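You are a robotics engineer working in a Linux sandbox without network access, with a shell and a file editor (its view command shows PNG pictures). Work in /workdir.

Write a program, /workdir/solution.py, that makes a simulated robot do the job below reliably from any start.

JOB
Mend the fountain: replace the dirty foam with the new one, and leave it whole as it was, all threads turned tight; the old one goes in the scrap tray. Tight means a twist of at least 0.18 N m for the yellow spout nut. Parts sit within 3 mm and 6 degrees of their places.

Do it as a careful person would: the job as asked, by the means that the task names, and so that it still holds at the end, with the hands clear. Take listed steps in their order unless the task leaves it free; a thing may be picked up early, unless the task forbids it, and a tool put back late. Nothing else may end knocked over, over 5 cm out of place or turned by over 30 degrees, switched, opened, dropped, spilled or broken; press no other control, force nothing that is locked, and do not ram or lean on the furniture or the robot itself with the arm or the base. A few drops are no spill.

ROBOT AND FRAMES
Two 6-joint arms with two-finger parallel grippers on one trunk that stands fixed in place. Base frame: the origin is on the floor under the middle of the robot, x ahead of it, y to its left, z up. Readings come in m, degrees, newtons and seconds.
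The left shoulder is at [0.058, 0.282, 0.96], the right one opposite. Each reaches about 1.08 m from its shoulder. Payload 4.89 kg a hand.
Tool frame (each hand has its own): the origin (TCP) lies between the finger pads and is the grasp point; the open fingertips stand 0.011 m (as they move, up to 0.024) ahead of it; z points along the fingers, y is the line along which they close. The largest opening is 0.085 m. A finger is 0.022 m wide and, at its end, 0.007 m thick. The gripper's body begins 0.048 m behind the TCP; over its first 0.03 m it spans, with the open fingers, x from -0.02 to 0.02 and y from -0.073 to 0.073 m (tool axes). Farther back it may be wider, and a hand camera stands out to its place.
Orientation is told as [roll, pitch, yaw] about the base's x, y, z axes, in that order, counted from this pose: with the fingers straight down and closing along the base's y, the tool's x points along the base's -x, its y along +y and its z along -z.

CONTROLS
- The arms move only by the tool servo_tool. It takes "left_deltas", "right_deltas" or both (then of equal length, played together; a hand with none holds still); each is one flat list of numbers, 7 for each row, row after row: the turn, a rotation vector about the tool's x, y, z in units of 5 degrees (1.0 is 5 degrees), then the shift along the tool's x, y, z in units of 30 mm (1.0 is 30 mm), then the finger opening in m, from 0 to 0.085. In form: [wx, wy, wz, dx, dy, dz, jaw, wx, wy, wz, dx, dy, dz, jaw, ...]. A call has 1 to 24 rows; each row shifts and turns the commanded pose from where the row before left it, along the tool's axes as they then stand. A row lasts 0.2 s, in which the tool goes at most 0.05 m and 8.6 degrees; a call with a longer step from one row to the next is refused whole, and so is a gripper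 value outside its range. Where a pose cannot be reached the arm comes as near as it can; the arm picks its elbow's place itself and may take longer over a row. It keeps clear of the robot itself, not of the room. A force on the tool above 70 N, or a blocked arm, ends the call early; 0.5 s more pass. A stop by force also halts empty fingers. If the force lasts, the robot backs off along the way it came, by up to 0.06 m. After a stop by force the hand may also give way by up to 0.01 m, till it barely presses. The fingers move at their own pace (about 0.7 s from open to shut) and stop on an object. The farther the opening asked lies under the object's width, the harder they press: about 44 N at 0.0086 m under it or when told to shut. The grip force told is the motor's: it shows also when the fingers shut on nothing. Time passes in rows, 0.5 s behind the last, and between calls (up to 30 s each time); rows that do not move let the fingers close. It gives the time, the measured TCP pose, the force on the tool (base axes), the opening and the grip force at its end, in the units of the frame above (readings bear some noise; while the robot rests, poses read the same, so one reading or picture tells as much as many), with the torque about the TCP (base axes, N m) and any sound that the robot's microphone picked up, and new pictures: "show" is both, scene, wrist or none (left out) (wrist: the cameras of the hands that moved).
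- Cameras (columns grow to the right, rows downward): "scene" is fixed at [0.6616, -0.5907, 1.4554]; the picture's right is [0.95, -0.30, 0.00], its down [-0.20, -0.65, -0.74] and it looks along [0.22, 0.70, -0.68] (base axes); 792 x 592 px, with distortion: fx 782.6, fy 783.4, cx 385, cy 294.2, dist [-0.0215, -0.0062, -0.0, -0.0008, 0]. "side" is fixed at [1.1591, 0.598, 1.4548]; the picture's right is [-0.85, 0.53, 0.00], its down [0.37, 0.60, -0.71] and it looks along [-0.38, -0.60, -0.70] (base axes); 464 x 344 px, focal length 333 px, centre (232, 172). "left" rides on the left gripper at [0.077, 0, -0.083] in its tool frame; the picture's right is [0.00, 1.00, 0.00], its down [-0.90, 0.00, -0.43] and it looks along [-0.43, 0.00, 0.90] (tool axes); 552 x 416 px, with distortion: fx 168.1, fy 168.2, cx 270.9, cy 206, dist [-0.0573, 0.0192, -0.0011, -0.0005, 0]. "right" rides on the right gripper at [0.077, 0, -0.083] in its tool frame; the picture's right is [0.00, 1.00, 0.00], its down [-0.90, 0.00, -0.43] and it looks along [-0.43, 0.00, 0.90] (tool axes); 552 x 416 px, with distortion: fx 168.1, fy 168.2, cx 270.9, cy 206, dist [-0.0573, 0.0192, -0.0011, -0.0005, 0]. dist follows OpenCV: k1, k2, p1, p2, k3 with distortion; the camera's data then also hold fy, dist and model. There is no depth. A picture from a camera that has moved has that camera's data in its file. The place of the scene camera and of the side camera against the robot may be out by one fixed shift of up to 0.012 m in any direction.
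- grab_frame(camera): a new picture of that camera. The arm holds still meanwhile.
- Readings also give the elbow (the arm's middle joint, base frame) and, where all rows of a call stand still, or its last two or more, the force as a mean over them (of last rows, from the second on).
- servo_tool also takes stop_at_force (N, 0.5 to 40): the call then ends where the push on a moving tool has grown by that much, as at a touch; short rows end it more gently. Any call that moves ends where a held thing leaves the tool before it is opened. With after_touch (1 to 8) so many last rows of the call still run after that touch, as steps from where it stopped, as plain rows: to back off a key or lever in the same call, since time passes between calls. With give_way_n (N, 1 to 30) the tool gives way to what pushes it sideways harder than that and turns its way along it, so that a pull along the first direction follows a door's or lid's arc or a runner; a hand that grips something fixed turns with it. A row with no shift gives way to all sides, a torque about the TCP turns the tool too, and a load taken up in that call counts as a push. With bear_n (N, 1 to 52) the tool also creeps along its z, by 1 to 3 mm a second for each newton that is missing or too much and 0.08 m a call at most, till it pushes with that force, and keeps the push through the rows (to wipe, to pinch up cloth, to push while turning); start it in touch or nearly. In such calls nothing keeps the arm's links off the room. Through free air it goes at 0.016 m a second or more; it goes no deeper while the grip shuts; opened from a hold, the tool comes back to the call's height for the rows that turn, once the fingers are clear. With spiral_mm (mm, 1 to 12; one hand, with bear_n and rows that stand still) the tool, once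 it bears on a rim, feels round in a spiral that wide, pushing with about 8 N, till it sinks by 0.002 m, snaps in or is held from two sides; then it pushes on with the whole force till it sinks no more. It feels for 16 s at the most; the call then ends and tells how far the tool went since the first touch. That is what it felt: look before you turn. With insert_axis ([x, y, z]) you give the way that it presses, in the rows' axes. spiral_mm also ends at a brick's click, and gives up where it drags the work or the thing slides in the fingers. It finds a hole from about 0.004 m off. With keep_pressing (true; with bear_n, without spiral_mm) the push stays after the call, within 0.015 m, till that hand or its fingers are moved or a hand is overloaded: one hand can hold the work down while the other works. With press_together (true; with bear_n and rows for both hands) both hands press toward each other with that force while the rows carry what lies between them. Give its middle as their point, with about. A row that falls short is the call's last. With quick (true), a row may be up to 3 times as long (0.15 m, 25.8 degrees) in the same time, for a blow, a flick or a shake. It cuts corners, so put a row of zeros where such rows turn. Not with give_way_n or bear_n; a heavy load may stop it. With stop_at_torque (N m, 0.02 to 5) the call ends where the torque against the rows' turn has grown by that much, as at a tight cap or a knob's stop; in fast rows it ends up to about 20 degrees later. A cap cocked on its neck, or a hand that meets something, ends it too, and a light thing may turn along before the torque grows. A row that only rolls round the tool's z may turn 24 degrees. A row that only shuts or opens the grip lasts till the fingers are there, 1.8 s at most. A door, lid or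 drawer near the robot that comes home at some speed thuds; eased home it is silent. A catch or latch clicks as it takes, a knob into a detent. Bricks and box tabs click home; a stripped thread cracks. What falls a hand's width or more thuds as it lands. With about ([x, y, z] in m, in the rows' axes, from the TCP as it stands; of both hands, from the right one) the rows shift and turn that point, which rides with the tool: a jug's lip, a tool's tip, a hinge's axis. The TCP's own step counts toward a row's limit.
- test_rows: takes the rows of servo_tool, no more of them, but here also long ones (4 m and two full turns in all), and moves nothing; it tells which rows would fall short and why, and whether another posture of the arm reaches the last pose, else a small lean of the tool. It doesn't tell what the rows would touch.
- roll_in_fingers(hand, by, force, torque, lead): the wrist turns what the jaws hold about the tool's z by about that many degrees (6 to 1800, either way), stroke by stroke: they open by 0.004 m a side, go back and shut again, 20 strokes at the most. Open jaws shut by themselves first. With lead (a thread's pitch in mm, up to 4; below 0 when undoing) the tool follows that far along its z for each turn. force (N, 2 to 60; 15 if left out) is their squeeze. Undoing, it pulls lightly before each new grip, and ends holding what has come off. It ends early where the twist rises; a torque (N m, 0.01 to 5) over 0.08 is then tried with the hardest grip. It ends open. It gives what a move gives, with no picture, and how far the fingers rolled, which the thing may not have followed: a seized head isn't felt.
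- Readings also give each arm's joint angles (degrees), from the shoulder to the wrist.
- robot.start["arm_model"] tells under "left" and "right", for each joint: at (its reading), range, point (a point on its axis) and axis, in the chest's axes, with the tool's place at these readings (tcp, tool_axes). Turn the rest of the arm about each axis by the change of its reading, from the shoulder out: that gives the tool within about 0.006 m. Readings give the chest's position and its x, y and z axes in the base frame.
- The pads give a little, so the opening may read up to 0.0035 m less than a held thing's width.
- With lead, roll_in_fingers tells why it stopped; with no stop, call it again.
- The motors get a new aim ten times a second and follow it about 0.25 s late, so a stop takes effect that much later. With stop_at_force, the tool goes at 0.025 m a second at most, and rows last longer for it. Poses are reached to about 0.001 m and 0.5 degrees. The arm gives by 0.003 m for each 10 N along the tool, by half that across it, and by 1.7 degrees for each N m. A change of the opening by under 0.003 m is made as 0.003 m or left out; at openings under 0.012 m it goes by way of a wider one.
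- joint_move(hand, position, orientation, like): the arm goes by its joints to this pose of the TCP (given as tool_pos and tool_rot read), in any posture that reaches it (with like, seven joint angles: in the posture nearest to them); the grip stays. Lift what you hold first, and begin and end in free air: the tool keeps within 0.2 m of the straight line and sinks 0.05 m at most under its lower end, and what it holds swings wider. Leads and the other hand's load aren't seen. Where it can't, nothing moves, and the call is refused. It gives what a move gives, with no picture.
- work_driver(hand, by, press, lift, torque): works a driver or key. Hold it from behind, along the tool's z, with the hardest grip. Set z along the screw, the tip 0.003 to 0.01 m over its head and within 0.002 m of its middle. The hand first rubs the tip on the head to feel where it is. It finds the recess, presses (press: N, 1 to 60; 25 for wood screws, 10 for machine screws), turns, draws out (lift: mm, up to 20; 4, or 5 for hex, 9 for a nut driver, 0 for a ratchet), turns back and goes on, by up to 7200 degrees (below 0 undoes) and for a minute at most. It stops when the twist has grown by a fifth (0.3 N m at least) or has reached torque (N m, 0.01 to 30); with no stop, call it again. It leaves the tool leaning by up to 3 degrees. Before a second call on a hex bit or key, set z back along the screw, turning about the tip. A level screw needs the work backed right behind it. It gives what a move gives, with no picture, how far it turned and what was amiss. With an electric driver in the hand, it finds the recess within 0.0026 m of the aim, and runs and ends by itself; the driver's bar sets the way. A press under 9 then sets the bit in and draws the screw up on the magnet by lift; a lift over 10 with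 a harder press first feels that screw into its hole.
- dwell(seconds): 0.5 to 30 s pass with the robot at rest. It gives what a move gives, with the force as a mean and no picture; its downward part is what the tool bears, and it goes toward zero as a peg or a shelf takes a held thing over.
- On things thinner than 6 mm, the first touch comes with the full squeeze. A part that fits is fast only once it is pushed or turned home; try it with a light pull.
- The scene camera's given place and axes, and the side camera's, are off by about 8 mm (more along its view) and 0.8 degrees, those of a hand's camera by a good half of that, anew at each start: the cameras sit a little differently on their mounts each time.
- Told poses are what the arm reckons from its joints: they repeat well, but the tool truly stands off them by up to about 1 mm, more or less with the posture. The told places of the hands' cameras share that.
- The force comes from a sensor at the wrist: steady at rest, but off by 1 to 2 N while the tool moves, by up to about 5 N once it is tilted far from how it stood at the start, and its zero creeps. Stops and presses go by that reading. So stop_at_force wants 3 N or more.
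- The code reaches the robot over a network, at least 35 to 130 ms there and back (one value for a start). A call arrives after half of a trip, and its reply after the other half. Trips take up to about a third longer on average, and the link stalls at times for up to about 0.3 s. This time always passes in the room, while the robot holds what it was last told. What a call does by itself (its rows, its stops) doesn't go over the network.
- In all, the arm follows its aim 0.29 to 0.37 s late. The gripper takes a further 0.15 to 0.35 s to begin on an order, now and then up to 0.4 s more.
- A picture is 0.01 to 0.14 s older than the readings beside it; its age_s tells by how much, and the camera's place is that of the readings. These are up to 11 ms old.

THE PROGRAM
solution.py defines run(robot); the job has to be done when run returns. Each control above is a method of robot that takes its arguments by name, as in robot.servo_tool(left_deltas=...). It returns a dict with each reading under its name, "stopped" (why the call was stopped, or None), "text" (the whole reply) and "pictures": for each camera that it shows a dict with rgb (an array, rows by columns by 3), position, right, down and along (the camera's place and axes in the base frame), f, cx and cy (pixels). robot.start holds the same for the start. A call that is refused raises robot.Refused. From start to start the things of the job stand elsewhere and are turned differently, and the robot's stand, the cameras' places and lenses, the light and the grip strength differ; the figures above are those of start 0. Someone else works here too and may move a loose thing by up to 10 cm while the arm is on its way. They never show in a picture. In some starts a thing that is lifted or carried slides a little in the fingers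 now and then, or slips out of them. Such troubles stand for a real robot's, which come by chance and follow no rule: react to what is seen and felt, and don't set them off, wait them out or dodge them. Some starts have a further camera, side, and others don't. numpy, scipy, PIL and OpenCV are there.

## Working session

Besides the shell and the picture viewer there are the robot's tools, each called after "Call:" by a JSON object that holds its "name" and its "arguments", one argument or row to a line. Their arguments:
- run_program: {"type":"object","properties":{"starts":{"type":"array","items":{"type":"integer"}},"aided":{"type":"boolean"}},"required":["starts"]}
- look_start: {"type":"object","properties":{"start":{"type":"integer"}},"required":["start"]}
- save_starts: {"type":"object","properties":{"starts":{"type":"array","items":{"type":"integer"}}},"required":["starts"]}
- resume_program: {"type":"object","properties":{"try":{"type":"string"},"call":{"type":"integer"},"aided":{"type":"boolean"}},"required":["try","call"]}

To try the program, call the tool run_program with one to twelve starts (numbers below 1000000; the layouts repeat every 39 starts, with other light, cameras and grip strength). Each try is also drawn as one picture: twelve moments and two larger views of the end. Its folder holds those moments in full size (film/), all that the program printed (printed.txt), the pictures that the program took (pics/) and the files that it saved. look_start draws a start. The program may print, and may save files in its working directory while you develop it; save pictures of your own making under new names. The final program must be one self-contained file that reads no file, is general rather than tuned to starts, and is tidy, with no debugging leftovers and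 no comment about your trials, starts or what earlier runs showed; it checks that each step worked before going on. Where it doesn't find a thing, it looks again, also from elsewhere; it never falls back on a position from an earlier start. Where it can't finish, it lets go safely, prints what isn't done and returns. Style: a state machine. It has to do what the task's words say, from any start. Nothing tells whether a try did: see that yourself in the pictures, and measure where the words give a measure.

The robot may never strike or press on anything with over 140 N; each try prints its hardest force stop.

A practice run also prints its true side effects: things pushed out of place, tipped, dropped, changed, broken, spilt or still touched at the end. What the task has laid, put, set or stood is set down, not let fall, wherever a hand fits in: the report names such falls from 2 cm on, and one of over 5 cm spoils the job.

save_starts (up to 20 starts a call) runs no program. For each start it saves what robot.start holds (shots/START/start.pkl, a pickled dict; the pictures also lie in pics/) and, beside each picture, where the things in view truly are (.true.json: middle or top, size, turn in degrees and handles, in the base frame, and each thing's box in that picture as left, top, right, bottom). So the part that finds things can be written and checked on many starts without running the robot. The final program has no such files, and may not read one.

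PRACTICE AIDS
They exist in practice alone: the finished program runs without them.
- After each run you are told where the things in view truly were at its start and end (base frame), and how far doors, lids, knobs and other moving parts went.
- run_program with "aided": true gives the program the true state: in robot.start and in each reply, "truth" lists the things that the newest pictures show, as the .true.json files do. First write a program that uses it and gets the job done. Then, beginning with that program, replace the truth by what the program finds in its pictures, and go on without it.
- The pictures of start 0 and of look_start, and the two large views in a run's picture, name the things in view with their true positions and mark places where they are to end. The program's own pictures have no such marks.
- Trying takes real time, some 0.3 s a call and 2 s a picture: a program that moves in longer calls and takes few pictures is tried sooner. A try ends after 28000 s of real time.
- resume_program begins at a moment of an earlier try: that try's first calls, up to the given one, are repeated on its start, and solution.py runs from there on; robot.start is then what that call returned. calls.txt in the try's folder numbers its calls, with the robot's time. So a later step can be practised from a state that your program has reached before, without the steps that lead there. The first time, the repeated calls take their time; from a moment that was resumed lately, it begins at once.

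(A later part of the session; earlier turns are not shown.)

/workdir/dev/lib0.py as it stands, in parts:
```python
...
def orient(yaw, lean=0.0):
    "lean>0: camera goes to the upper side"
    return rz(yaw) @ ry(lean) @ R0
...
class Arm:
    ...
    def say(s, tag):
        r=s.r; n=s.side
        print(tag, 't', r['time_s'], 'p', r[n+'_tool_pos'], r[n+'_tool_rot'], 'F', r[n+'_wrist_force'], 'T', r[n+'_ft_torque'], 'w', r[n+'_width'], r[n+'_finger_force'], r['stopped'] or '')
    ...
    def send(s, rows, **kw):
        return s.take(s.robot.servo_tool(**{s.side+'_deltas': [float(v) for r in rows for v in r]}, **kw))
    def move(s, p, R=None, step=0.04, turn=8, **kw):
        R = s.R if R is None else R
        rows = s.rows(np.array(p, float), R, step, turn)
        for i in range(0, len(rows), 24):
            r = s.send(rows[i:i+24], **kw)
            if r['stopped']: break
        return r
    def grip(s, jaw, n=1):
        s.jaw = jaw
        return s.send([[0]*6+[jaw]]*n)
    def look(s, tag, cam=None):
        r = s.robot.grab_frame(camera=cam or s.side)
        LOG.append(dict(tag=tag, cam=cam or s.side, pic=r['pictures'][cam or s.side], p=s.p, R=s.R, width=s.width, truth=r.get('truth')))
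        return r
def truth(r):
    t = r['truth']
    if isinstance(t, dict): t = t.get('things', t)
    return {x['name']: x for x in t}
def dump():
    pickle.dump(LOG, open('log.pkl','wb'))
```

```bash
cd /workdir/runs/003_start0; ls . pics film; grep -E "^(park|above|yaw|down|grip|open|roll|fingers|strokes|\[\()" printed.txt | sed -e "s/.*\(('yellow[^)]*)\).*/\1/" ; head -c 600 printed.txt; grep -v -E "^(left_|right_|chest|time_s|park|above|yaw|down|grip|open|roll|fingers|strokes|\[)" printed.txt | head; cat calls.txt | cut -c1-150 | head -30
```

```text
.:
calls.txt
film
film.png
log.pkl
pics
printed.txt
solution.py

film:
00_0s.png
01_7s.png
02_13s.png
03_20s.png
04_46s.png
05_70s.png
06_95s.png
07_121s.png
08_145s.png
09_170s.png
10_170s.png
11_170s.png

pics:
000_left.json
000_left.png
000_right.json
000_right.png
000_scene.json
000_scene.png
000_side.json
000_side.png
003_left.json
003_left.png
006_left.json
006_left.png
008_left.json
008_left.png
011_left.json
011_left.png
014_left.json
014_left.png
017_left.json
017_left.png
021_left.json
021_left.png
024_left.json
024_left.png
027_left.json
027_left.png
030_left.json
030_left.png
033_left.json
033_left.png
036_left.json
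036_left.png
037_scene.json
037_scene.png
park t 2.2 p [0.4496, -0.4498, 1.0498] [0.2, -0.2, 0.0] F [0.2, -0.1, -0.3] T [0.01, 0.03, -0.01] w 0.085 0.1 
above t 4.1 p [0.7568, 0.0591, 0.9996] [0.1, 0.1, 0.0] F [-0.1, 0.5, -0.4] T [-0.06, -0.01, 0.01] w 0.085 0.0 
yaw t 6.7 p [0.7579, 0.0592, 0.9297] [-0.1, -0.1, -59.9] F [0.3, -0.2, -0.1] T [0.04, 0.04, 0.01] w 0.085 0.1 
yaw t 10.6 p [0.7568, 0.0591, 0.9304] [0.0, -0.1, 59.8] F [-0.1, 0.4, -0.4] T [-0.04, -0.04, 0.0] w 0.085 0.0 
yaw t 13.2 p [0.7565, 0.059, 0.929] [0.0, -0.1, 0.0] F [0.3, 0.4, -0.1] T [-0.03, 0.03, 0.0] w 0.085 0.0 
down t 17.7 p [0.7571, 0.059, 0.8836] [0.0, 0.0, -0.1] F [0.4, -0.1, -0.3] T [0.02, 0.05, 0.02] w 0.0503 0.2 
grip t 19.8 p [0.7572, 0.0587, 0.8838] [-0.1, -0.1, -0.1] F [0.4, 0.0, 0.1] T [-0.02, 0.04, 0.02] w 0.0308 21.7 
open t 21.3 p [0.7572, 0.0588, 0.8838] [-0.1, -0.1, -0.1] F [0.4, 0.3, 0.0] T [-0.03, 0.06, 0.02] w 0.0402 0.1 
roll t 45.6 p [0.7565, 0.0589, 0.8849] [-0.4, -0.2, 0.1] F [0.1, 0.2, -0.4] T [0.0, 0.0, 0.0] w 0.0456 0.2 
fingers rolled: -180.0
strokes: 3
('yellow spout nut', [0.757, 0.059, 0.873], 84.0, 0)
roll t 70.4 p [0.7566, 0.0589, 0.8857] [-0.5, -0.3, 0.2] F [0.2, 0.1, -0.1] T [-0.02, 0.01, 0.01] w 0.0456 0.0 
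fingers rolled: -180.0
strokes: 3
('yellow spout nut', [0.757, 0.059, 0.873], -96.0, 0)
roll t 95.4 p [0.7561, 0.0587, 0.8869] [-0.3, -0.4, 0.3] F [0.3, 0.0, -0.3] T [0.01, 0.04, 0.01] w 0.0456 0.0 
fingers rolled: -180.0
strokes: 3
('yellow spout nut', [0.757, 0.059, 0.874], 84.0, 0)
roll t 120.5 p [0.7574, 0.0587, 0.8876] [-0.2, -0.6, 0.2] F [0.3, 0.1, -0.1] T [-0.02, 0.03, 0.01] w 0.0456 0.2 
fingers rolled: -180.0
strokes: 3
('yellow spout nut', [0.757, 0.059, 0.875], -96.0, 0)
roll t 145.0 p [0.7573, 0.0587, 0.8883] [0.0, -0.8, -0.2] F [0.3, 0.3, -0.6] T [-0.04, 0.04, 0.0] w 0.0456 0.1 
fingers rolled: -180.0
strokes: 3
('yellow spout nut', [0.757, 0.059, 0.875], 83.0, 0)
roll t 170.0 p [0.7567, 0.0585, 0.8896] [0.8, -1.3, -0.3] F [0.3, -0.3, 0.1] T [0.04, 0.05, 0.0] w 0.0456 0.1 
fingers rolled: -180.0
strokes: 3
('yellow spout nut', [0.757, 0.059, 0.876], -98.0, 0)
[{'name': 'dog fountain bowl', 'centre': [0.757, 0.059, 0.806], 'size': [0.18, 0.18, 0.132], 'yaw': -96.0, 'tilt': 0, 'foot_top_z': [0.74, 0.872]}, {'name': 'new foam', 'centre': [0.934, 0.197, 0.754], 'size': [0.045, 0.043, 0.028], 'yaw': 178.0, 'tilt': 0, 'foot_top_z': [0.74, 0.768]}, {'name': 'white strainer cage', 'centre': [0.757, 0.059, 0.787], 'size': [0.056, 0.053, 0.035], 'yaw': -96.0, 'tilt': 0, 'foot_top_z': [0.77, 0.805]}, {'name': 'cream drinking dish', 'centre': [0.757, 0.059, 0.842], 'size': [0.116, 0.116, 0.03], 'yaw': -96.0, 'tilt': 0, 'foot_top_z': [0.827, 0.857]}, {'name': 'left joints allow a turn about the tool's z of: [190.0, -150.0]
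taken dict_keys(['stopped', 'text', 'taken', 'truth', 'pictures'])
1 2.2 s servo_tool
2 4.1 s servo_tool
3 4.3 s grab_frame
4 6.7 s servo_tool
5 6.8 s grab_frame
6 10.6 s servo_tool
7 10.7 s grab_frame
8 13.2 s servo_tool
9 13.5 s grab_frame
10 15.1 s servo_tool
11 17.7 s servo_tool
12 17.8 s grab_frame
13 19.8 s servo_tool
14 19.9 s grab_frame
15 21.3 s servo_tool
16 45.6 s roll_in_fingers
17 45.7 s grab_frame
18 70.4 s roll_in_fingers
19 70.5 s grab_frame
20 95.4 s roll_in_fingers
21 95.6 s grab_frame
22 120.5 s roll_in_fingers
23 120.6 s grab_frame
24 145.0 s roll_in_fingers
25 145.2 s grab_frame
26 170.0 s roll_in_fingers
27 170.1 s grab_frame
28 170.3 s grab_frame
```

View /workdir/runs/003_start0/film.png

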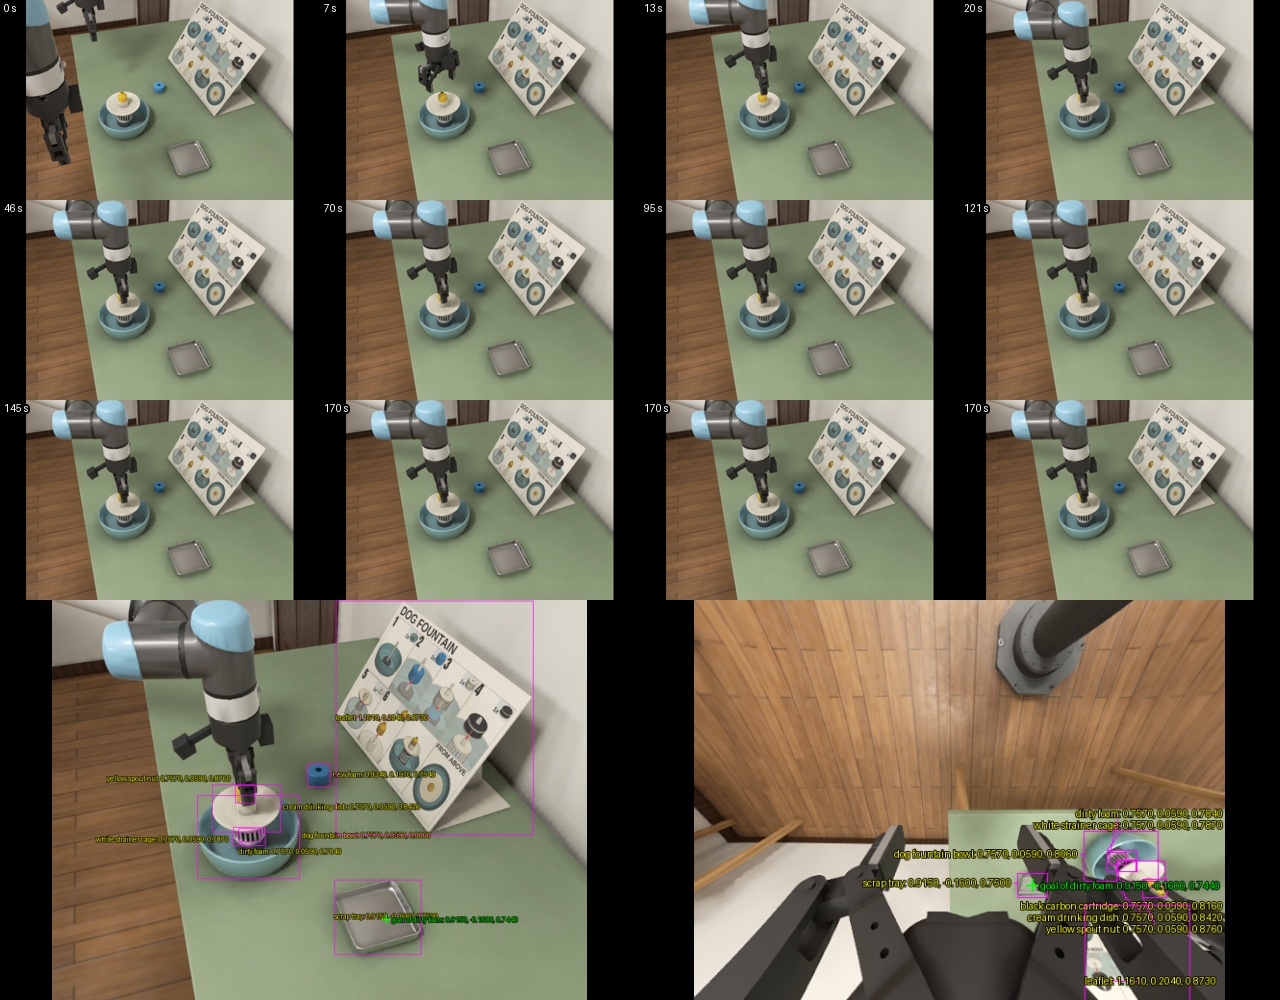

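```bash
cd /workdir; python3 -c "
import cv2,numpy as np
o=[cv2.resize(cv2.imread(f'runs/003_start0/pics/{k}_left.png')[130:400,140:410],None,fx=2,fy=2,interpolation=cv2.INTER_CUBIC) for k in ['003','006','008','011','014','017']]
cv2.imwrite('tmp/a.png',np.vstack([np.hstack(o[:3]),np.hstack(o[3:])]))"
```

```text
(no output)
```

View /workdir/tmp/a.png

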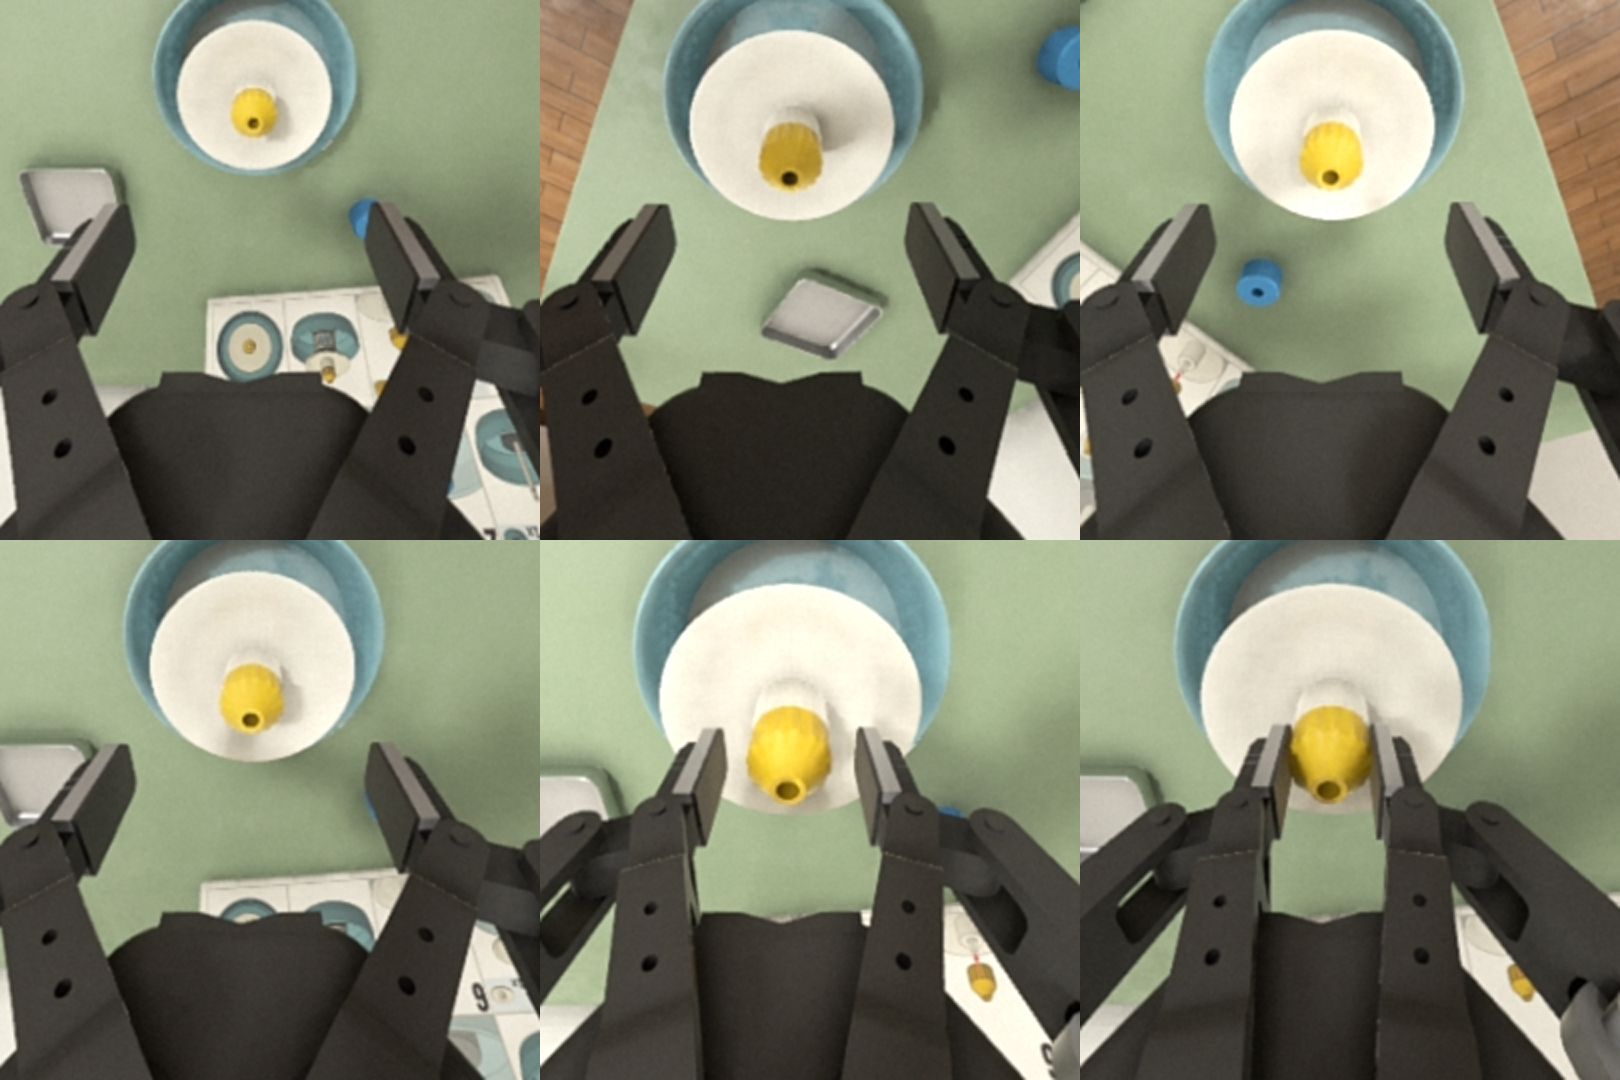

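```bash
cd /workdir; cat >> dev/lib0.py <<'E'
def ik(side, p, R):
    "returns (stretch of the two long links, q1, q5, q6, q7)"
    sg = 1 if side=='left' else -1
    A = np.array([0.06, 0.42*sg, 0.96]); z = R[:,2]
    W = np.asarray(p) - 0.242*z - A
    rho = np.hypot(W[0], W[1])
    phi = math.atan2(W[1], W[0]) + sg*math.asin(0.134/rho)
    u = np.array([math.cos(phi), math.sin(phi), 0]); n = np.array([-u[1], u[0], 0])
    e = np.cross(z, n); e /= np.linalg.norm(e)
    W1 = W - 0.1*e
    D = math.hypot(W1@u, W1[2])
    q7 = math.degrees(math.atan2(-e@R[:,1], -e@R[:,0]))
    return D, -sg*math.degrees(phi), math.degrees(math.acos(z@n)), sg*q7
E
python3 - <<'E'
import sys; sys.path[:0]=['dev','tmp']
from lib0 import *
print(ik('left',[0.705, 0.2756, 1.0035],orient(0)), ik('right',[0.5884, -0.2345, 1.0514],orient(0)), ik('left',[0.7567, 0.0585, 0.8896],orient(30)))
for p in ([0.757,0.059],[0.901,0.127],[0.895,0.11],[0.842,-0.029],[0.921,0.222],[0.72,0.45],[0.8,-0.242],[0.965,-0.11]):
    print(p,[ (round(ik(s,p+[0.92],orient(0))[0],3)) for s in ('left','right')], [(y,np.round(ik('left',p+[0.92],orient(y,32)),2)[[0,3]].tolist()) for y in (60,90,120,150)])
E
cat > dev/e2.py <<'E'
def tr(A,name):
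    r=A.look(name); t=truth(r); 
    print('   TRUTH',[(k.split()[-1],v.get('centre'),v.get('yaw'),v.get('tilt')) for k,v in t.items() if name in k or 'bowl' in k]); return t
def run(robot):
    L = Arm(robot,'left'); L.jaw=0.042
    c=np.array([0.757,0.059]); z=0.882
    for k in range(14):
        L.jaw=0.042
        L.move([*c,z],orient(-130)) if k==0 else L.send([[0,0,4,0,0,0,L.jaw]]*12)
        L.move([*c,z],orient(-130))
        L.grip(0.02); L.say('grip')
        dz=0.00125*240/360
        L.send([[0,0,-4,0,0,-dz/12/0.03,L.jaw]]*12); L.say('turned'); z+=dz
        z0=L.p[2]
        L.send([[0,0,0,0,0,-0.002/0.03,L.jaw]]*2, stop_at_force=4); L.say('pull'); 
        tr(L,'nut')
        if not L.r['stopped'] and abs(L.f[2])<1.5 and L.p[2]-z0>0.003: break
        L.move([*c,z]); L.grip(0.042)
    L.move([*c,0.93]); tr(L,'nut'); L.look('s','scene')
    dump()
E
cat dev/lib0.py dev/e2.py > solution.py
```

```text
(0.6172377947741228, 0.9222172008926951, 90.0, 0.9222172008926951) (0.5550378078676844, 5.500115821428863, 90.0, 5.500115821428863) (0.6949011680315581, 17.593874980745593, 90.0, 47.59387498074558)
[0.757, 0.059] [0.703, 0.762] [(60, [0.72, 65.14]), (90, [0.64, 99.36]), (120, [0.59, 134.89]), (150, [0.57, 167.28])]
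[0.901, 0.127] [0.806, 0.917] [(60, [0.84, 59.02]), (90, [0.76, 92.46]), (120, [0.7, 127.98]), (150, [0.68, 160.49])]
[0.895, 0.11] [0.806, 0.903] [(60, [0.84, 60.22]), (90, [0.76, 93.84]), (120, [0.7, 129.32]), (150, [0.68, 161.67])]
[0.842, -0.029] [0.817, 0.79] [(60, [0.82, 70.53]), (90, [0.75, 105.44]), (120, [0.7, 140.18]), (150, [0.69, 171.38])]
[0.921, 0.222] [0.799, 0.987] [(60, [0.85, 52.64]), (90, [0.77, 84.94]), (120, [0.71, 120.57]), (150, [0.67, 153.9])]
[0.72, 0.45] [0.583, 1.004] [(60, [0.67, 34.01]), (90, [0.6, 61.34]), (120, [0.52, 94.76]), (150, [0.47, 130.95])]
[0.8, -0.242] [0.907, 0.68] [(60, [0.88, 85.89]), (90, [0.82, 121.39]), (120, [0.78, 154.23]), (150, [0.78, -176.04])]
[0.965, -0.11] [0.962, 0.871] [(60, [0.97, 73.72]), (90, [0.89, 108.87]), (120, [0.85, 142.91]), (150, [0.83, 173.23])]
```

Call:
{"name": "resume_program", "arguments": {
  "try": "runs/003_start0",
  "call": 15,
  "aided": true
}}

```text
start 0: the program ran to its end; ended at 152 s after 81 calls; force stops 0; side effects: fountain spout is still touched; picture: runs/004_start0/film.png
truly, at the start (base frame, m): dog fountain bowl middle [0.757, 0.059, 0.806], turned -96.0 degrees; new foam middle [0.934, 0.197, 0.754], turned 178.0 degrees; white strainer cage middle [0.757, 0.059, 0.787], turned -96.0 degrees; cream drinking dish middle [0.757, 0.059, 0.842], turned -96.0 degrees; yellow spout nut middle [0.757, 0.059, 0.872], turned -96.0 degrees; dirty foam middle [0.757, 0.059, 0.784], turned -96.0 degrees; scrap tray top [0.915, -0.16, 0.744], turned -90.0 degrees
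truly, at the end (base frame, m): dog fountain bowl middle [0.757, 0.059, 0.806], turned -95.0 degrees; new foam middle [0.934, 0.197, 0.754], turned 178.0 degrees; white strainer cage middle [0.757, 0.059, 0.787], turned -95.0 degrees; black carbon cartridge middle [0.757, 0.059, 0.816], turned -95.0 degrees; cream drinking dish middle [0.757, 0.059, 0.842], turned -95.0 degrees; yellow spout nut middle [0.757, 0.059, 0.921], turned 145.0 degrees; dirty foam middle [0.757, 0.059, 0.784], turned -95.0 degrees; scrap tray top [0.915, -0.16, 0.744], turned -90.0 degrees; scrap tray middle [0.915, -0.16, 0.75], turned -90.0 degrees; leaflet middle [1.161, 0.204, 0.873], turned -85.0 degrees
d pose now lies on the row's line, as far along as the tool got
   TRUTH [('bowl', [0.757, 0.059, 0.806], -95.0, 0), ('nut', [0.757, 0.059, 0.878], -95.0, 0)]
grip t 107.3 p [0.757, 0.0586, 0.8873] [-0.1, 0.5, -129.9] F [-0.2, 1.0, -0.2] T [-0.02, 0.04, -0.02] w 0.0296 36.0 
turned t 110.7 p [0.7571, 0.0597, 0.8882] [0.1, -0.1, 110.3] F [0.7, 3.3, 0.4] T [-0.1, 0.08, -0.01] w 0.0296 35.6 
pull t 111.9 p [0.7571, 0.0597, 0.8882] [0.1, -0.1, 110.2] F [0.6, 1.1, -0.4] T [-0.05, 0.07, 0.03] w 0.0296 35.1 stopped in row 2 (left hand): the force on the tool changed by as much as was asked; the commanded pose now lies on the row's line, as far along as the tool got
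   TRUTH [('bowl', [0.757, 0.059, 0.806], -95.0, 0), ('nut', [0.757, 0.059, 0.879], 145.0, 0)]
grip t 120.2 p [0.7569, 0.0585, 0.8873] [0.0, 0.1, -129.9] F [-0.8, 1.4, 0.4] T [-0.04, 0.08, 0.02] w 0.0308 43.2 
turned t 123.3 p [0.7571, 0.0601, 0.8884] [-0.1, -0.2, 110.1] F [0.1, 2.4, -0.3] T [-0.01, -0.07, -0.02] w 0.0308 43.4 
pull t 124.7 p [0.757, 0.0599, 0.8884] [-0.2, -0.3, 110.2] F [-0.7, 1.2, 0.1] T [-0.04, 0.04, 0.0] w 0.0308 43.8 stopped in row 2 (left hand): the force on the tool changed by as much as was asked; the commanded pose now lies on the row's line, as far along as the tool got
   TRUTH [('bowl', [0.757, 0.059, 0.806], -95.0, 0), ('nut', [0.757, 0.059, 0.879], 26.0, 0)]
grip t 133.0 p [0.7571, 0.0591, 0.8885] [0.0, 0.1, -129.9] F [1.7, -0.8, -0.1] T [-0.04, 0.06, 0.01] w 0.0308 43.5 
turned t 136.3 p [0.7572, 0.0592, 0.8897] [0.0, 0.1, 110.2] F [0.2, 0.1, 0.1] T [-0.04, 0.05, -0.03] w 0.0308 43.7 
pull t 137.3 p [0.7572, 0.0592, 0.8897] [0.0, 0.1, 110.1] F [0.9, -0.4, 0.2] T [0.03, 0.11, 0.05] w 0.0308 43.5 stopped in row 2 (left hand): the force on the tool changed by as much as was asked; the commanded pose now lies on the row's line, as far along as the tool got
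   TRUTH [('bowl', [0.757, 0.059, 0.806], -95.0, 0), ('nut', [0.757, 0.059, 0.88], -95.0, 0)]
grip t 146.0 p [0.7567, 0.0588, 0.8898] [0.3, 0.2, -129.7] F [1.9, -0.8, 0.4] T [-0.04, 0.05, -0.02] w 0.0296 35.6 
turned t 149.1 p [0.7573, 0.0593, 0.8906] [0.0, -0.1, 110.2] F [0.2, 0.3, 0.2] T [-0.02, 0.03, -0.02] w 0.0296 35.7 
pull t 150.3 p [0.7572, 0.0592, 0.8941] [0.0, -0.1, 110.1] F [0.6, 0.0, -0.3] T [0.01, 0.06, 0.0] w 0.0296 35.7 
   TRUTH [('bowl', [0.757, 0.059, 0.806], -95.0, 0), ('nut', [0.757, 0.059, 0.885], 145.0, 0)]
   TRUTH [('bowl', [0.757, 0.059, 0.806], -95.0, 0), ('nut', [0.757, 0.059, 0.921], 145.0, 0)]
```

```bash
cd /workdir/runs/004_start0; cut -c1-150 printed.txt | head -36; ls -la --time-style=full-iso . | head; ls -la --time-style=full-iso pics | tail -3;  ls -la --time-style=full-iso ../003_start0
```

```text
grip t 28.0 p [0.7573, 0.0587, 0.8829] [-0.2, 0.3, -129.9] F [1.8, 0.3, 0.2] T [-0.03, 0.02, -0.03] w 0.0296 37.9 
turned t 31.4 p [0.7573, 0.0585, 0.884] [0.0, 0.0, 110.0] F [0.3, 0.0, -0.5] T [0.0, 0.01, -0.03] w 0.0296 38.1 
pull t 32.6 p [0.7573, 0.0585, 0.884] [0.0, 0.0, 110.1] F [0.0, 0.5, -1.1] T [-0.04, 0.08, -0.02] w 0.0296 38.0 stopped in row 2 (left hand): the forc
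   TRUTH [('bowl', [0.757, 0.059, 0.806], -96.0, 0), ('nut', [0.757, 0.059, 0.873], 145.0, 0)]
grip t 41.8 p [0.757, 0.0587, 0.8827] [0.0, -0.3, -129.8] F [-0.3, 0.3, 0.1] T [0.0, 0.02, -0.01] w 0.0308 43.9 
turned t 45.9 p [0.7571, 0.0587, 0.8837] [-0.1, 0.1, 110.1] F [-0.3, -0.2, -0.9] T [0.03, -0.01, 0.04] w 0.0308 43.5 
pull t 47.0 p [0.7571, 0.0587, 0.8837] [-0.1, 0.1, 110.1] F [-0.3, 0.0, -0.2] T [0.04, 0.09, 0.04] w 0.0308 44.0 stopped in row 2 (left hand): the for
   TRUTH [('bowl', [0.757, 0.059, 0.806], -96.0, 0), ('nut', [0.757, 0.059, 0.874], 25.0, 0)]
grip t 56.1 p [0.7572, 0.059, 0.8832] [0.2, 0.0, -130.2] F [-0.2, 0.4, 0.5] T [0.03, 0.0, 0.0] w 0.0308 43.0 
turned t 59.2 p [0.7573, 0.0584, 0.8843] [0.1, 0.1, 110.1] F [0.1, -2.6, -0.6] T [0.01, 0.24, -0.02] w 0.0308 43.0 
pull t 60.5 p [0.7573, 0.0585, 0.8843] [0.1, 0.1, 110.3] F [-0.3, -0.3, -0.8] T [-0.01, -0.03, 0.02] w 0.0308 43.1 stopped in row 2 (left hand): the f
   TRUTH [('bowl', [0.757, 0.059, 0.806], -96.0, 0), ('nut', [0.757, 0.059, 0.875], -95.0, 0)]
grip t 68.5 p [0.7568, 0.0584, 0.8847] [-0.1, 0.0, -130.0] F [2.5, -1.4, -0.3] T [-0.02, 0.0, -0.01] w 0.0296 35.8 
turned t 71.6 p [0.757, 0.0592, 0.8855] [-0.1, 0.0, 110.1] F [0.4, -0.1, 0.0] T [-0.04, -0.02, -0.04] w 0.0296 35.8 
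pull t 72.8 p [0.757, 0.0593, 0.8855] [-0.1, 0.0, 110.0] F [-0.2, 0.5, -1.3] T [-0.06, 0.04, -0.02] w 0.0296 35.7 stopped in row 2 (left hand): the fo
   TRUTH [('bowl', [0.757, 0.059, 0.806], -96.0, 0), ('nut', [0.757, 0.059, 0.876], 145.0, 0)]
grip t 81.0 p [0.7574, 0.059, 0.8851] [0.3, 0.0, -129.7] F [1.6, -1.2, 0.3] T [0.01, 0.03, -0.01] w 0.0308 44.1 
turned t 84.2 p [0.7574, 0.0587, 0.8861] [0.1, 0.3, 110.5] F [0.2, -2.8, 0.3] T [0.02, 0.23, -0.02] w 0.0308 43.4 
pull t 85.4 p [0.7576, 0.0591, 0.8862] [0.1, 0.3, 110.9] F [1.7, 0.4, -0.4] T [0.01, 0.08, 0.06] w 0.0308 43.6 stopped in row 2 (left hand): the force
   TRUTH [('bowl', [0.757, 0.06, 0.806], -95.0, 0), ('nut', [0.757, 0.06, 0.877], 26.0, 0)]
grip t 94.2 p [0.7569, 0.0591, 0.8864] [0.0, 0.3, -130.0] F [0.1, 0.3, 0.1] T [-0.03, 0.01, 0.01] w 0.0308 43.1 
turned t 97.5 p [0.7572, 0.0598, 0.8873] [-0.2, -0.1, 110.0] F [0.7, 2.1, 0.4] T [0.07, -0.06, -0.03] w 0.0308 42.5 
pull t 98.8 p [0.7572, 0.0598, 0.8873] [-0.3, -0.1, 110.2] F [0.3, 0.9, -0.3] T [0.0, 0.01, -0.01] w 0.0308 43.3 stopped in row 2 (left hand): the for
   TRUTH [('bowl', [0.757, 0.059, 0.806], -95.0, 0), ('nut', [0.757, 0.059, 0.878], -95.0, 0)]
grip t 107.3 p [0.757, 0.0586, 0.8873] [-0.1, 0.5, -129.9] F [-0.2, 1.0, -0.2] T [-0.02, 0.04, -0.02] w 0.0296 36.0 
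turned t 110.7 p [0.7571, 0.0597, 0.8882] [0.1, -0.1, 110.3] F [0.7, 3.3, 0.4] T [-0.1, 0.08, -0.01] w 0.0296 35.6 
pull t 111.9 p [0.7571, 0.0597, 0.8882] [0.1, -0.1, 110.2] F [0.6, 1.1, -0.4] T [-0.05, 0.07, 0.03] w 0.0296 35.1 stopped in row 2 (left hand): the fo
   TRUTH [('bowl', [0.757, 0.059, 0.806], -95.0, 0), ('nut', [0.757, 0.059, 0.879], 145.0, 0)]
grip t 120.2 p [0.7569, 0.0585, 0.8873] [0.0, 0.1, -129.9] F [-0.8, 1.4, 0.4] T [-0.04, 0.08, 0.02] w 0.0308 43.2 
turned t 123.3 p [0.7571, 0.0601, 0.8884] [-0.1, -0.2, 110.1] F [0.1, 2.4, -0.3] T [-0.01, -0.07, -0.02] w 0.0308 43.4 
pull t 124.7 p [0.757, 0.0599, 0.8884] [-0.2, -0.3, 110.2] F [-0.7, 1.2, 0.1] T [-0.04, 0.04, 0.0] w 0.0308 43.8 stopped in row 2 (left hand): the for
   TRUTH [('bowl', [0.757, 0.059, 0.806], -95.0, 0), ('nut', [0.757, 0.059, 0.879], 26.0, 0)]
grip t 133.0 p [0.7571, 0.0591, 0.8885] [0.0, 0.1, -129.9] F [1.7, -0.8, -0.1] T [-0.04, 0.06, 0.01] w 0.0308 43.5 
turned t 136.3 p [0.7572, 0.0592, 0.8897] [0.0, 0.1, 110.2] F [0.2, 0.1, 0.1] T [-0.04, 0.05, -0.03] w 0.0308 43.7 
pull t 137.3 p [0.7572, 0.0592, 0.8897] [0.0, 0.1, 110.1] F [0.9, -0.4, 0.2] T [0.03, 0.11, 0.05] w 0.0308 43.5 stopped in row 2 (left hand): the forc
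   TRUTH [('bowl', [0.757, 0.059, 0.806], -95.0, 0), ('nut', [0.757, 0.059, 0.88], -95.0, 0)]
total 10028
drwxr-xr-x 4 agent agent    4096 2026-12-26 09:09:09.219696701 +0000 .
drwxr-xr-x 4 agent agent    4096 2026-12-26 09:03:22.903712254 +0000 ..
-rw-r--r-- 1 agent agent    2036 1970-01-01 00:00:00.000000000 +0000 calls.txt
drwxr-xr-x 2 agent agent    4096 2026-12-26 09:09:09.199696702 +0000 film
-rw-r--r-- 1 agent agent 1221268 1970-01-01 00:00:00.000000000 +0000 film.png
-rw-r--r-- 1 agent agent 9007543 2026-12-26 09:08:46.887697704 +0000 log.pkl
drwxr-xr-x 2 agent agent    4096 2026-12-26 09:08:46.821516853 +0000 pics
-rw-r--r-- 1 agent agent    5927 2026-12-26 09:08:45.587697762 +0000 printed.txt
-rw-r--r-- 1 agent agent    3902 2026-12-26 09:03:22.915714528 +0000 solution.py
-rw-r--r-- 1 agent agent 318909 1970-01-01 00:00:00.000000000 +0000 118_left.png
-rw-r--r-- 1 agent agent    276 1970-01-01 00:00:00.000000000 +0000 119_scene.json
-rw-r--r-- 1 agent agent 660560 1970-01-01 00:00:00.000000000 +0000 119_scene.png
total 10656
drwxr-xr-x 4 agent agent    4096 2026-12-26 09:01:46.159716598 +0000 .
drwxr-xr-x 4 agent agent    4096 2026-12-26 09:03:22.903712254 +0000 ..
-rw-r--r-- 1 agent agent     611 1970-01-01 00:00:00.000000000 +0000 calls.txt
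drwxr-xr-x 2 agent agent    4096 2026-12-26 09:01:46.135716599 +0000 film
-rw-r--r-- 1 agent agent 1174979 1970-01-01 00:00:00.000000000 +0000 film.png
-rw-r--r-- 1 agent agent 9698302 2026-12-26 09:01:25.583717522 +0000 log.pkl
drwxr-xr-x 2 agent agent    4096 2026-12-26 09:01:25.502144119 +0000 pics
-rw-r--r-- 1 agent agent   10869 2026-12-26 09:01:24.239717583 +0000 printed.txt
-rw-r--r-- 1 agent agent    3358 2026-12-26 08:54:41.991330472 +0000 solution.py
```

```bash
cd /workdir; cat > dev/e3.py <<'E'
LEAN=32
def tr(A,name,tag=''):
    A.send([[0]*6+[A.jaw]])
    r=A.look(name+':'+tag); t=truth(r); 
    print('   TRUTH',tag,[(k.split()[-1],v.get('centre'),v.get('yaw'),v.get('tilt')) for k,v in t.items() if name in k or 'bowl' in k]); return t
def tcp(xy,z,R): return np.array([xy[0],xy[1],z])-0.008*R[:,2]
G={'dish':(0.030,0.030),'cartridge':(0.021,0.051),'cage':(0.027,0.055),'dirty':(0.021,0.044),'new':(0.021,0.044)}
def pick(L,name,xy,foot,R,top):
    g,d=G[name]; L.jaw=d+0.022
    L.move(tcp(xy,top+g,R),R); tr(L,name,'hover')
    L.move(tcp(xy,foot+g,R),R,step=0.01,stop_at_force=6); L.say(name+' down'); tr(L,name,'pre')
    L.grip(d-0.008); L.say('grip')
    L.move(tcp(xy,foot+g+0.012,R),R,step=0.005,stop_at_force=15); L.say('lift1')
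    L.move(tcp(xy,top+g,R),R,step=0.015); L.say('lift2'); tr(L,name,'held')
def place(L,name,xy,foot,R,top):
    g,d=G[name]
    L.move(tcp(xy,top+g,R),R)
    if foot>0.76:
        tr(L,name,'over'); L.move(tcp(xy,foot+g-0.004,R),R,step=0.005,stop_at_force=5)
    else:
        L.move(tcp(xy,foot+g+0.01,R),R); L.move(tcp(xy,foot+g-0.004,R),R,step=0.002,stop_at_force=3)
    L.say(name+' set, expected %s'%tcp(xy,foot+g,R).round(4))
    L.grip(d+0.022); 
    L.move(tcp(xy,top+g,R),R,step=0.02); tr(L,name,'left')
def run(robot):
    L = Arm(robot,'left'); L.jaw=0.02
    c=np.array([0.757,0.059]); R=orient(120,LEAN)
    S={'nut':(0.68,0.22),'dish':(0.74,0.38),'cartridge':(0.77,0.23),'cage':(0.85,0.29),'dirty':(0.915,-0.16)}
    tr(L,'nut','held')
    L.move([*S['nut'],0.93],orient(120)); L.move([*S['nut'],0.775]); L.move([*S['nut'],0.76],step=0.002,stop_at_force=3); L.say('nut set')
    L.grip(0.05); L.move([*S['nut'],0.82]); tr(L,'nut','left'); L.move([*S['nut'],0.92],R)
    for n,f in (('dish',0.827),('cartridge',0.805),('cage',0.77),('dirty',0.77)):
        pick(L,n,c,f,R,0.885)
        L.look('s','scene')
        if n=='dirty': 
            place(L,n,(0.89,-0.14),0.744,orient(140,LEAN),0.885)
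        else: place(L,n,S[n],0.74,R,0.885)
    L.move(tcp(c,0.906,R),R); tr(L,'bowl','empty');  L.look('s','scene')
    S['new']=(0.934,0.197)
    for n,f in (('new',0.77),('cage',0.77),('cartridge',0.805),('dish',0.827)):
        L.move(tcp(S[n],0.91,R),R)
        pick(L,n,S[n],0.74,R,0.79)
        L.move(tcp(S[n],0.91,R),R)
        place(L,n,c,f,R,0.885)
    L.move([*S['nut'],0.93],orient(120)); L.jaw=0.05; L.move([*S['nut'],0.80]); tr(L,'nut','hover'); L.move([*S['nut'],0.7665]); L.grip(0.02); L.say('nut grip')
    L.move([*S['nut'],0.91]); L.move([*c,0.91]); tr(L,'nut','over')
    L.move([*c,0.885],step=0.002,stop_at_force=3); L.say('nut on'); tr(L,'nut','on')
    dump()
E
cat dev/lib0.py dev/e3.py > solution.py
```

```text
(no output)
```

Call:
{"name": "resume_program", "arguments": {
  "try": "runs/004_start0",
  "call": 81,
  "aided": true
}}

```text
start 0: the program ran to its end; ended at 316 s after 201 calls; force stops 0; side effects: none; picture: runs/005_start0/film.png
truly, at the start (base frame, m): dog fountain bowl middle [0.757, 0.059, 0.806], turned -96.0 degrees; new foam middle [0.934, 0.197, 0.754], turned 178.0 degrees; white strainer cage middle [0.757, 0.059, 0.787], turned -96.0 degrees; cream drinking dish middle [0.757, 0.059, 0.842], turned -96.0 degrees; yellow spout nut middle [0.757, 0.059, 0.872], turned -96.0 degrees; dirty foam middle [0.757, 0.059, 0.784], turned -96.0 degrees; scrap tray top [0.915, -0.16, 0.744], turned -90.0 degrees
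truly, at the end (base frame, m): dog fountain bowl middle [0.688, 0.162, 0.806], turned -151.0 degrees; new foam middle [0.934, 0.197, 0.754], turned 178.0 degrees; white strainer cage middle [0.688, 0.163, 0.787], turned -172.0 degrees; black carbon cartridge middle [0.688, 0.163, 0.816], turned -172.0 degrees; cream drinking dish middle [0.688, 0.162, 0.842], turned -176.0 degrees; yellow spout nut middle [0.688, 0.162, 0.879], turned 132.0 degrees; dirty foam middle [0.688, 0.161, 0.784], turned -152.0 degrees; scrap tray top [0.915, -0.16, 0.744], turned -90.0 degrees; scrap tray middle [0.915, -0.16, 0.75], turned -90.0 degrees; leaflet middle [1.161, 0.204, 0.873], turned -85.0 degrees
, 0.8593] [2.3, 20.9, 169.7] F [1.2, -0.7, 4.3] T [0.08, 0.13, 0.02] w 0.0437 0.3 
lift2 t 270.4 p [0.7596, 0.0873, 0.8592] [2.6, 21.1, 169.8] F [-0.2, -0.4, 4.6] T [0.18, 0.08, 0.06] w 0.0437 0.3 
   TRUTH held [('bowl', [0.721, 0.116, 0.806], -156.0, 0), ('cartridge', [0.721, 0.116, 0.816], 175.0, 0)]
   TRUTH over [('bowl', [0.721, 0.116, 0.806], -156.0, 0), ('cartridge', [0.721, 0.116, 0.816], 175.0, 0)]
cartridge set, expected [0.7549 0.0627 0.8328] t 275.5 p [0.7586, 0.0858, 0.8588] [2.6, 21.0, 169.8] F [1.1, 0.8, 4.1] T [0.14, 0.15, 0.02] w 0.0437 0.7 
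   TRUTH left [('bowl', [0.721, 0.116, 0.806], -156.0, 0), ('cartridge', [0.722, 0.116, 0.816], 177.0, 0)]
   TRUTH hover [('bowl', [0.721, 0.116, 0.806], -156.0, 0), ('dish', [0.722, 0.115, 0.842], 174.0, 1)]
dish down t 284.9 p [0.756, 0.0887, 0.8584] [3.1, 21.4, 170.0] F [1.2, -0.6, 0.9] T [0.15, 0.16, 0.06] w 0.0519 0.3 stopped in row 2 (left hand): the force on the tool changed by as much as was asked; the commanded pose now lies on the row's line, as far along as the tool got
   TRUTH pre [('bowl', [0.721, 0.116, 0.806], -156.0, 0), ('dish', [0.722, 0.116, 0.842], 175.0, 1)]
grip t 287.6 p [0.7572, 0.0843, 0.8621] [3.5, 22.1, 170.5] F [4.9, -10.4, 7.9] T [-0.26, 0.12, 0.17] w 0.0207 8.3 
lift1 t 291.0 p [0.7519, 0.0914, 0.8615] [3.9, 23.2, 170.8] F [10.2, -11.4, 11.2] T [-0.23, -0.06, 0.14] w 0.0203 4.8 
lift2 t 292.0 p [0.7519, 0.0918, 0.8614] [4.0, 23.2, 171.0] F [10.0, -14.3, 11.7] T [-0.29, -0.01, 0.21] w 0.0203 6.2 
   TRUTH held [('bowl', [0.716, 0.126, 0.806], -157.0, 0), ('dish', [0.716, 0.127, 0.843], 177.0, 4)]
   TRUTH over [('bowl', [0.715, 0.128, 0.806], -158.0, 0), ('dish', [0.715, 0.128, 0.843], 177.0, 4)]
dish set, expected [0.7549 0.0627 0.8638] t 297.1 p [0.7507, 0.0933, 0.8614] [4.0, 23.3, 171.0] F [10.0, -11.4, 9.9] T [-0.17, -0.06, 0.14] w 0.0199 4.8 
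   TRUTH left [('bowl', [0.715, 0.128, 0.806], -158.0, 0), ('dish', [0.714, 0.128, 0.842], -176.0, 0)]
   TRUTH hover [('bowl', [0.713, 0.129, 0.808], -158.0, 2), ('nut', [0.711, 0.13, 0.881], -172.0, 2)]
nut grip t 308.9 p [0.7343, 0.1128, 0.86] [3.8, 23.5, 172.8] F [7.5, -18.2, 31.4] T [0.18, 0.4, 0.56] w 0.0242 20.2 
   TRUTH over [('bowl', [0.688, 0.162, 0.806], -151.0, 0), ('nut', [0.688, 0.162, 0.879], 132.0, 0)]
nut on t 314.6 p [0.7567, 0.0596, 0.885] [3.7, 22.5, 173.3] F [1.6, 0.1, 0.0] T [-0.01, 0.22, 0.0] w 0.0207 0.0 
   TRUTH on [('bowl', [0.688, 0.162, 0.806], -151.0, 0), ('nut', [0.688, 0.162, 0.879], 132.0, 0)]
```

```bash
cd /workdir/runs/005_start0; cut -c1-260 printed.txt | head -14
```

```text
   TRUTH held [('bowl', [0.757, 0.059, 0.806], -95.0, 0), ('nut', [0.757, 0.059, 0.879], 25.0, 0)]
nut set t 137.9 p [0.7098, 0.155, 0.8882] [-0.5, 0.4, 173.3] F [1.2, 0.7, -11.8] T [0.06, 0.05, 0.02] w 0.0308 43.2 stopped in row 3 (left hand): the force on the tool changed by as much as was asked; the commanded pose now lies on the row's line, as far along
   TRUTH left [('bowl', [0.71, 0.155, 0.806], -149.0, 0), ('nut', [0.71, 0.155, 0.879], -34.0, 0)]
   TRUTH hover [('bowl', [0.71, 0.155, 0.806], -149.0, 0), ('dish', [0.71, 0.156, 0.842], -148.0, 0)]
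dish down t 145.3 p [0.7034, 0.1613, 0.8735] [-0.5, 1.2, 173.8] F [0.7, 0.6, 0.0] T [-0.07, 0.1, 0.0] w 0.0503 0.0 
   TRUTH pre [('bowl', [0.71, 0.155, 0.806], -149.0, 0), ('dish', [0.71, 0.156, 0.842], -148.0, 0)]
grip t 148.6 p [0.7025, 0.1571, 0.8752] [-0.4, 1.5, 173.4] F [-0.5, -10.1, 3.6] T [-0.12, 0.15, -0.02] w 0.0308 42.6 
lift1 t 150.0 p [0.7035, 0.1553, 0.8745] [-0.8, 2.0, 173.1] F [-4.6, 7.3, 3.5] T [0.01, 0.21, 0.11] w 0.0304 42.5 
lift2 t 151.0 p [0.7061, 0.1534, 0.8745] [-0.7, 2.6, 172.7] F [1.5, 8.0, 0.2] T [-0.06, 0.31, 0.02] w 0.0304 42.7 
   TRUTH held [('bowl', [0.713, 0.153, 0.806], -151.0, 0), ('dish', [0.714, 0.153, 0.842], -150.0, 0)]
dish set, expected [0.7379 0.3837 0.7768] t 156.8 p [0.7058, 0.1537, 0.8744] [-0.5, 4.1, 173.0] F [0.5, 0.6, 0.3] T [-0.04, 0.12, 0.0] w 0.0304 42.4 stopped in row 3 (left hand): the force on the tool changed by as much as was asked; the commanded pose now lie
   TRUTH left [('bowl', [0.713, 0.153, 0.806], -151.0, 0), ('dish', [0.714, 0.153, 0.842], -150.0, 0)]
   TRUTH hover [('bowl', [0.713, 0.153, 0.806], -151.0, 0), ('cartridge', [0.713, 0.154, 0.816], -151.0, 0)]
cartridge down t 164.1 p [0.7069, 0.1491, 0.8745] [-0.3, 5.1, 172.5] F [0.8, 0.6, 0.2] T [-0.1, 0.11, 0.0] w 0.0729 0.1 
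```

View /workdir/runs/005_start0/film.png

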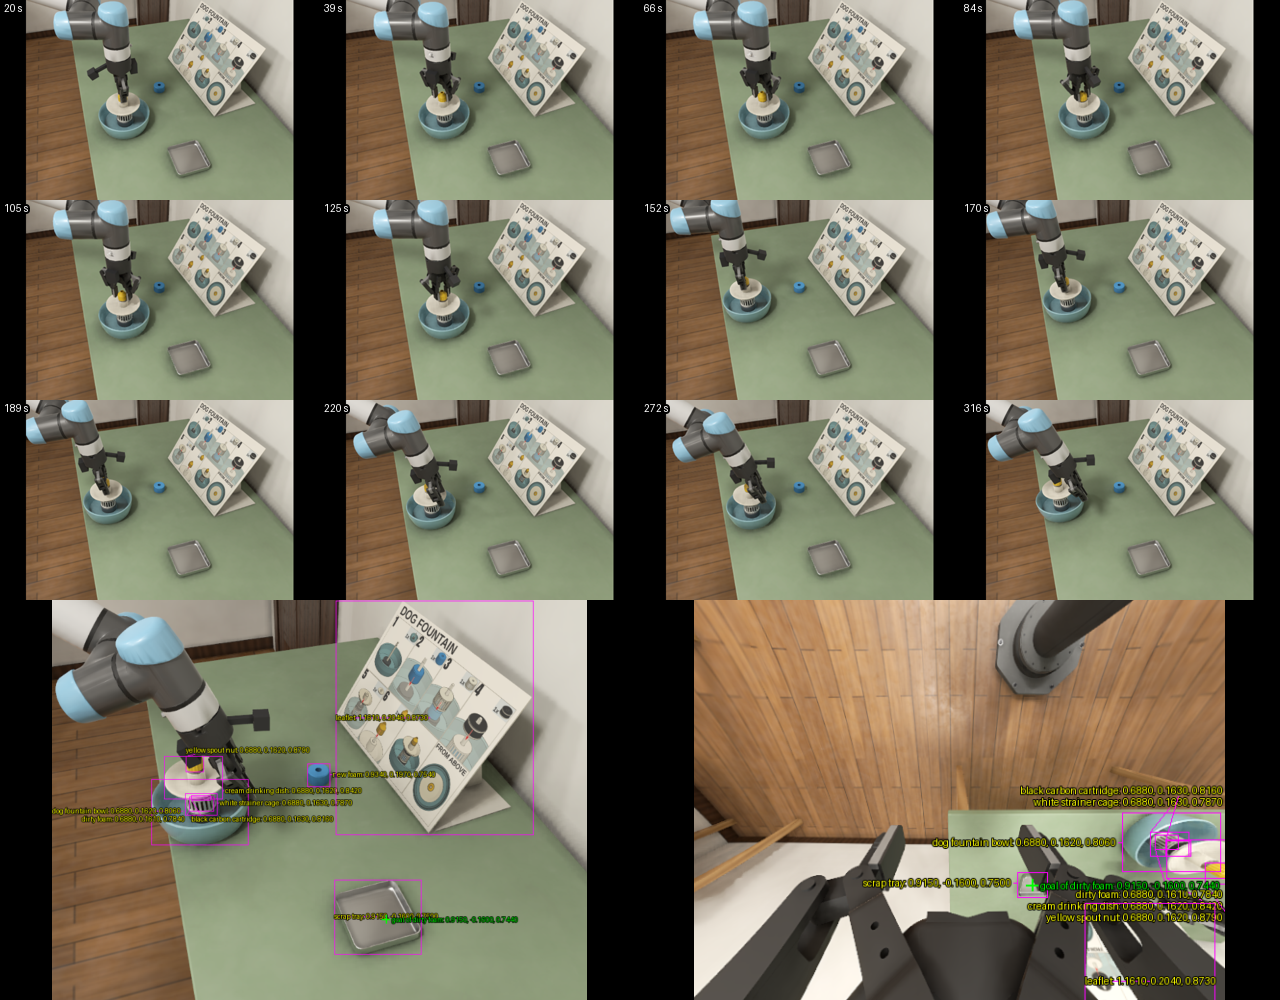

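```bash
cd /workdir; tail -4 runs/004_start0/calls.txt; python3 - <<'E'
s=open('dev/lib0.py').read()
s=s.replace("            if r['stopped']: break\n","            if r['stopped']:\n                if not kw: s.say('UNEXPECTED'); raise RuntimeError(r['stopped'])\n                break\n")
open('dev/lib0.py','w').write(s)
s=open('dev/e3.py').read()
s=s.replace("def run(robot):","def run(robot):\n    try: go(robot)\n    except Exception as e: print('EXC',repr(e))\n    dump()\ndef go(robot):")
s=s.replace("    tr(L,'nut','held')\n","    t=tr(L,'nut','held'); assert L.p[2]>0.92\n")
s=s.replace("L.say(name+' down');","L.say(name+' down'); assert not L.r['stopped'];")
s=s.replace("L.say('lift1')","L.say('lift1'); assert not L.r['stopped']")
s=s.replace("    L.grip(d+0.022); \n","    assert L.p[2]-tcp(xy,foot+g,R)[2]<0.01\n    L.grip(d+0.022); \n")
open('dev/e3.py','w').write(s)
E
cat dev/lib0.py dev/e3.py > solution.py
```

```text
93 150.4 s grab_frame
94 151.4 s servo_tool
95 151.6 s grab_frame
96 151.7 s grab_frame
```

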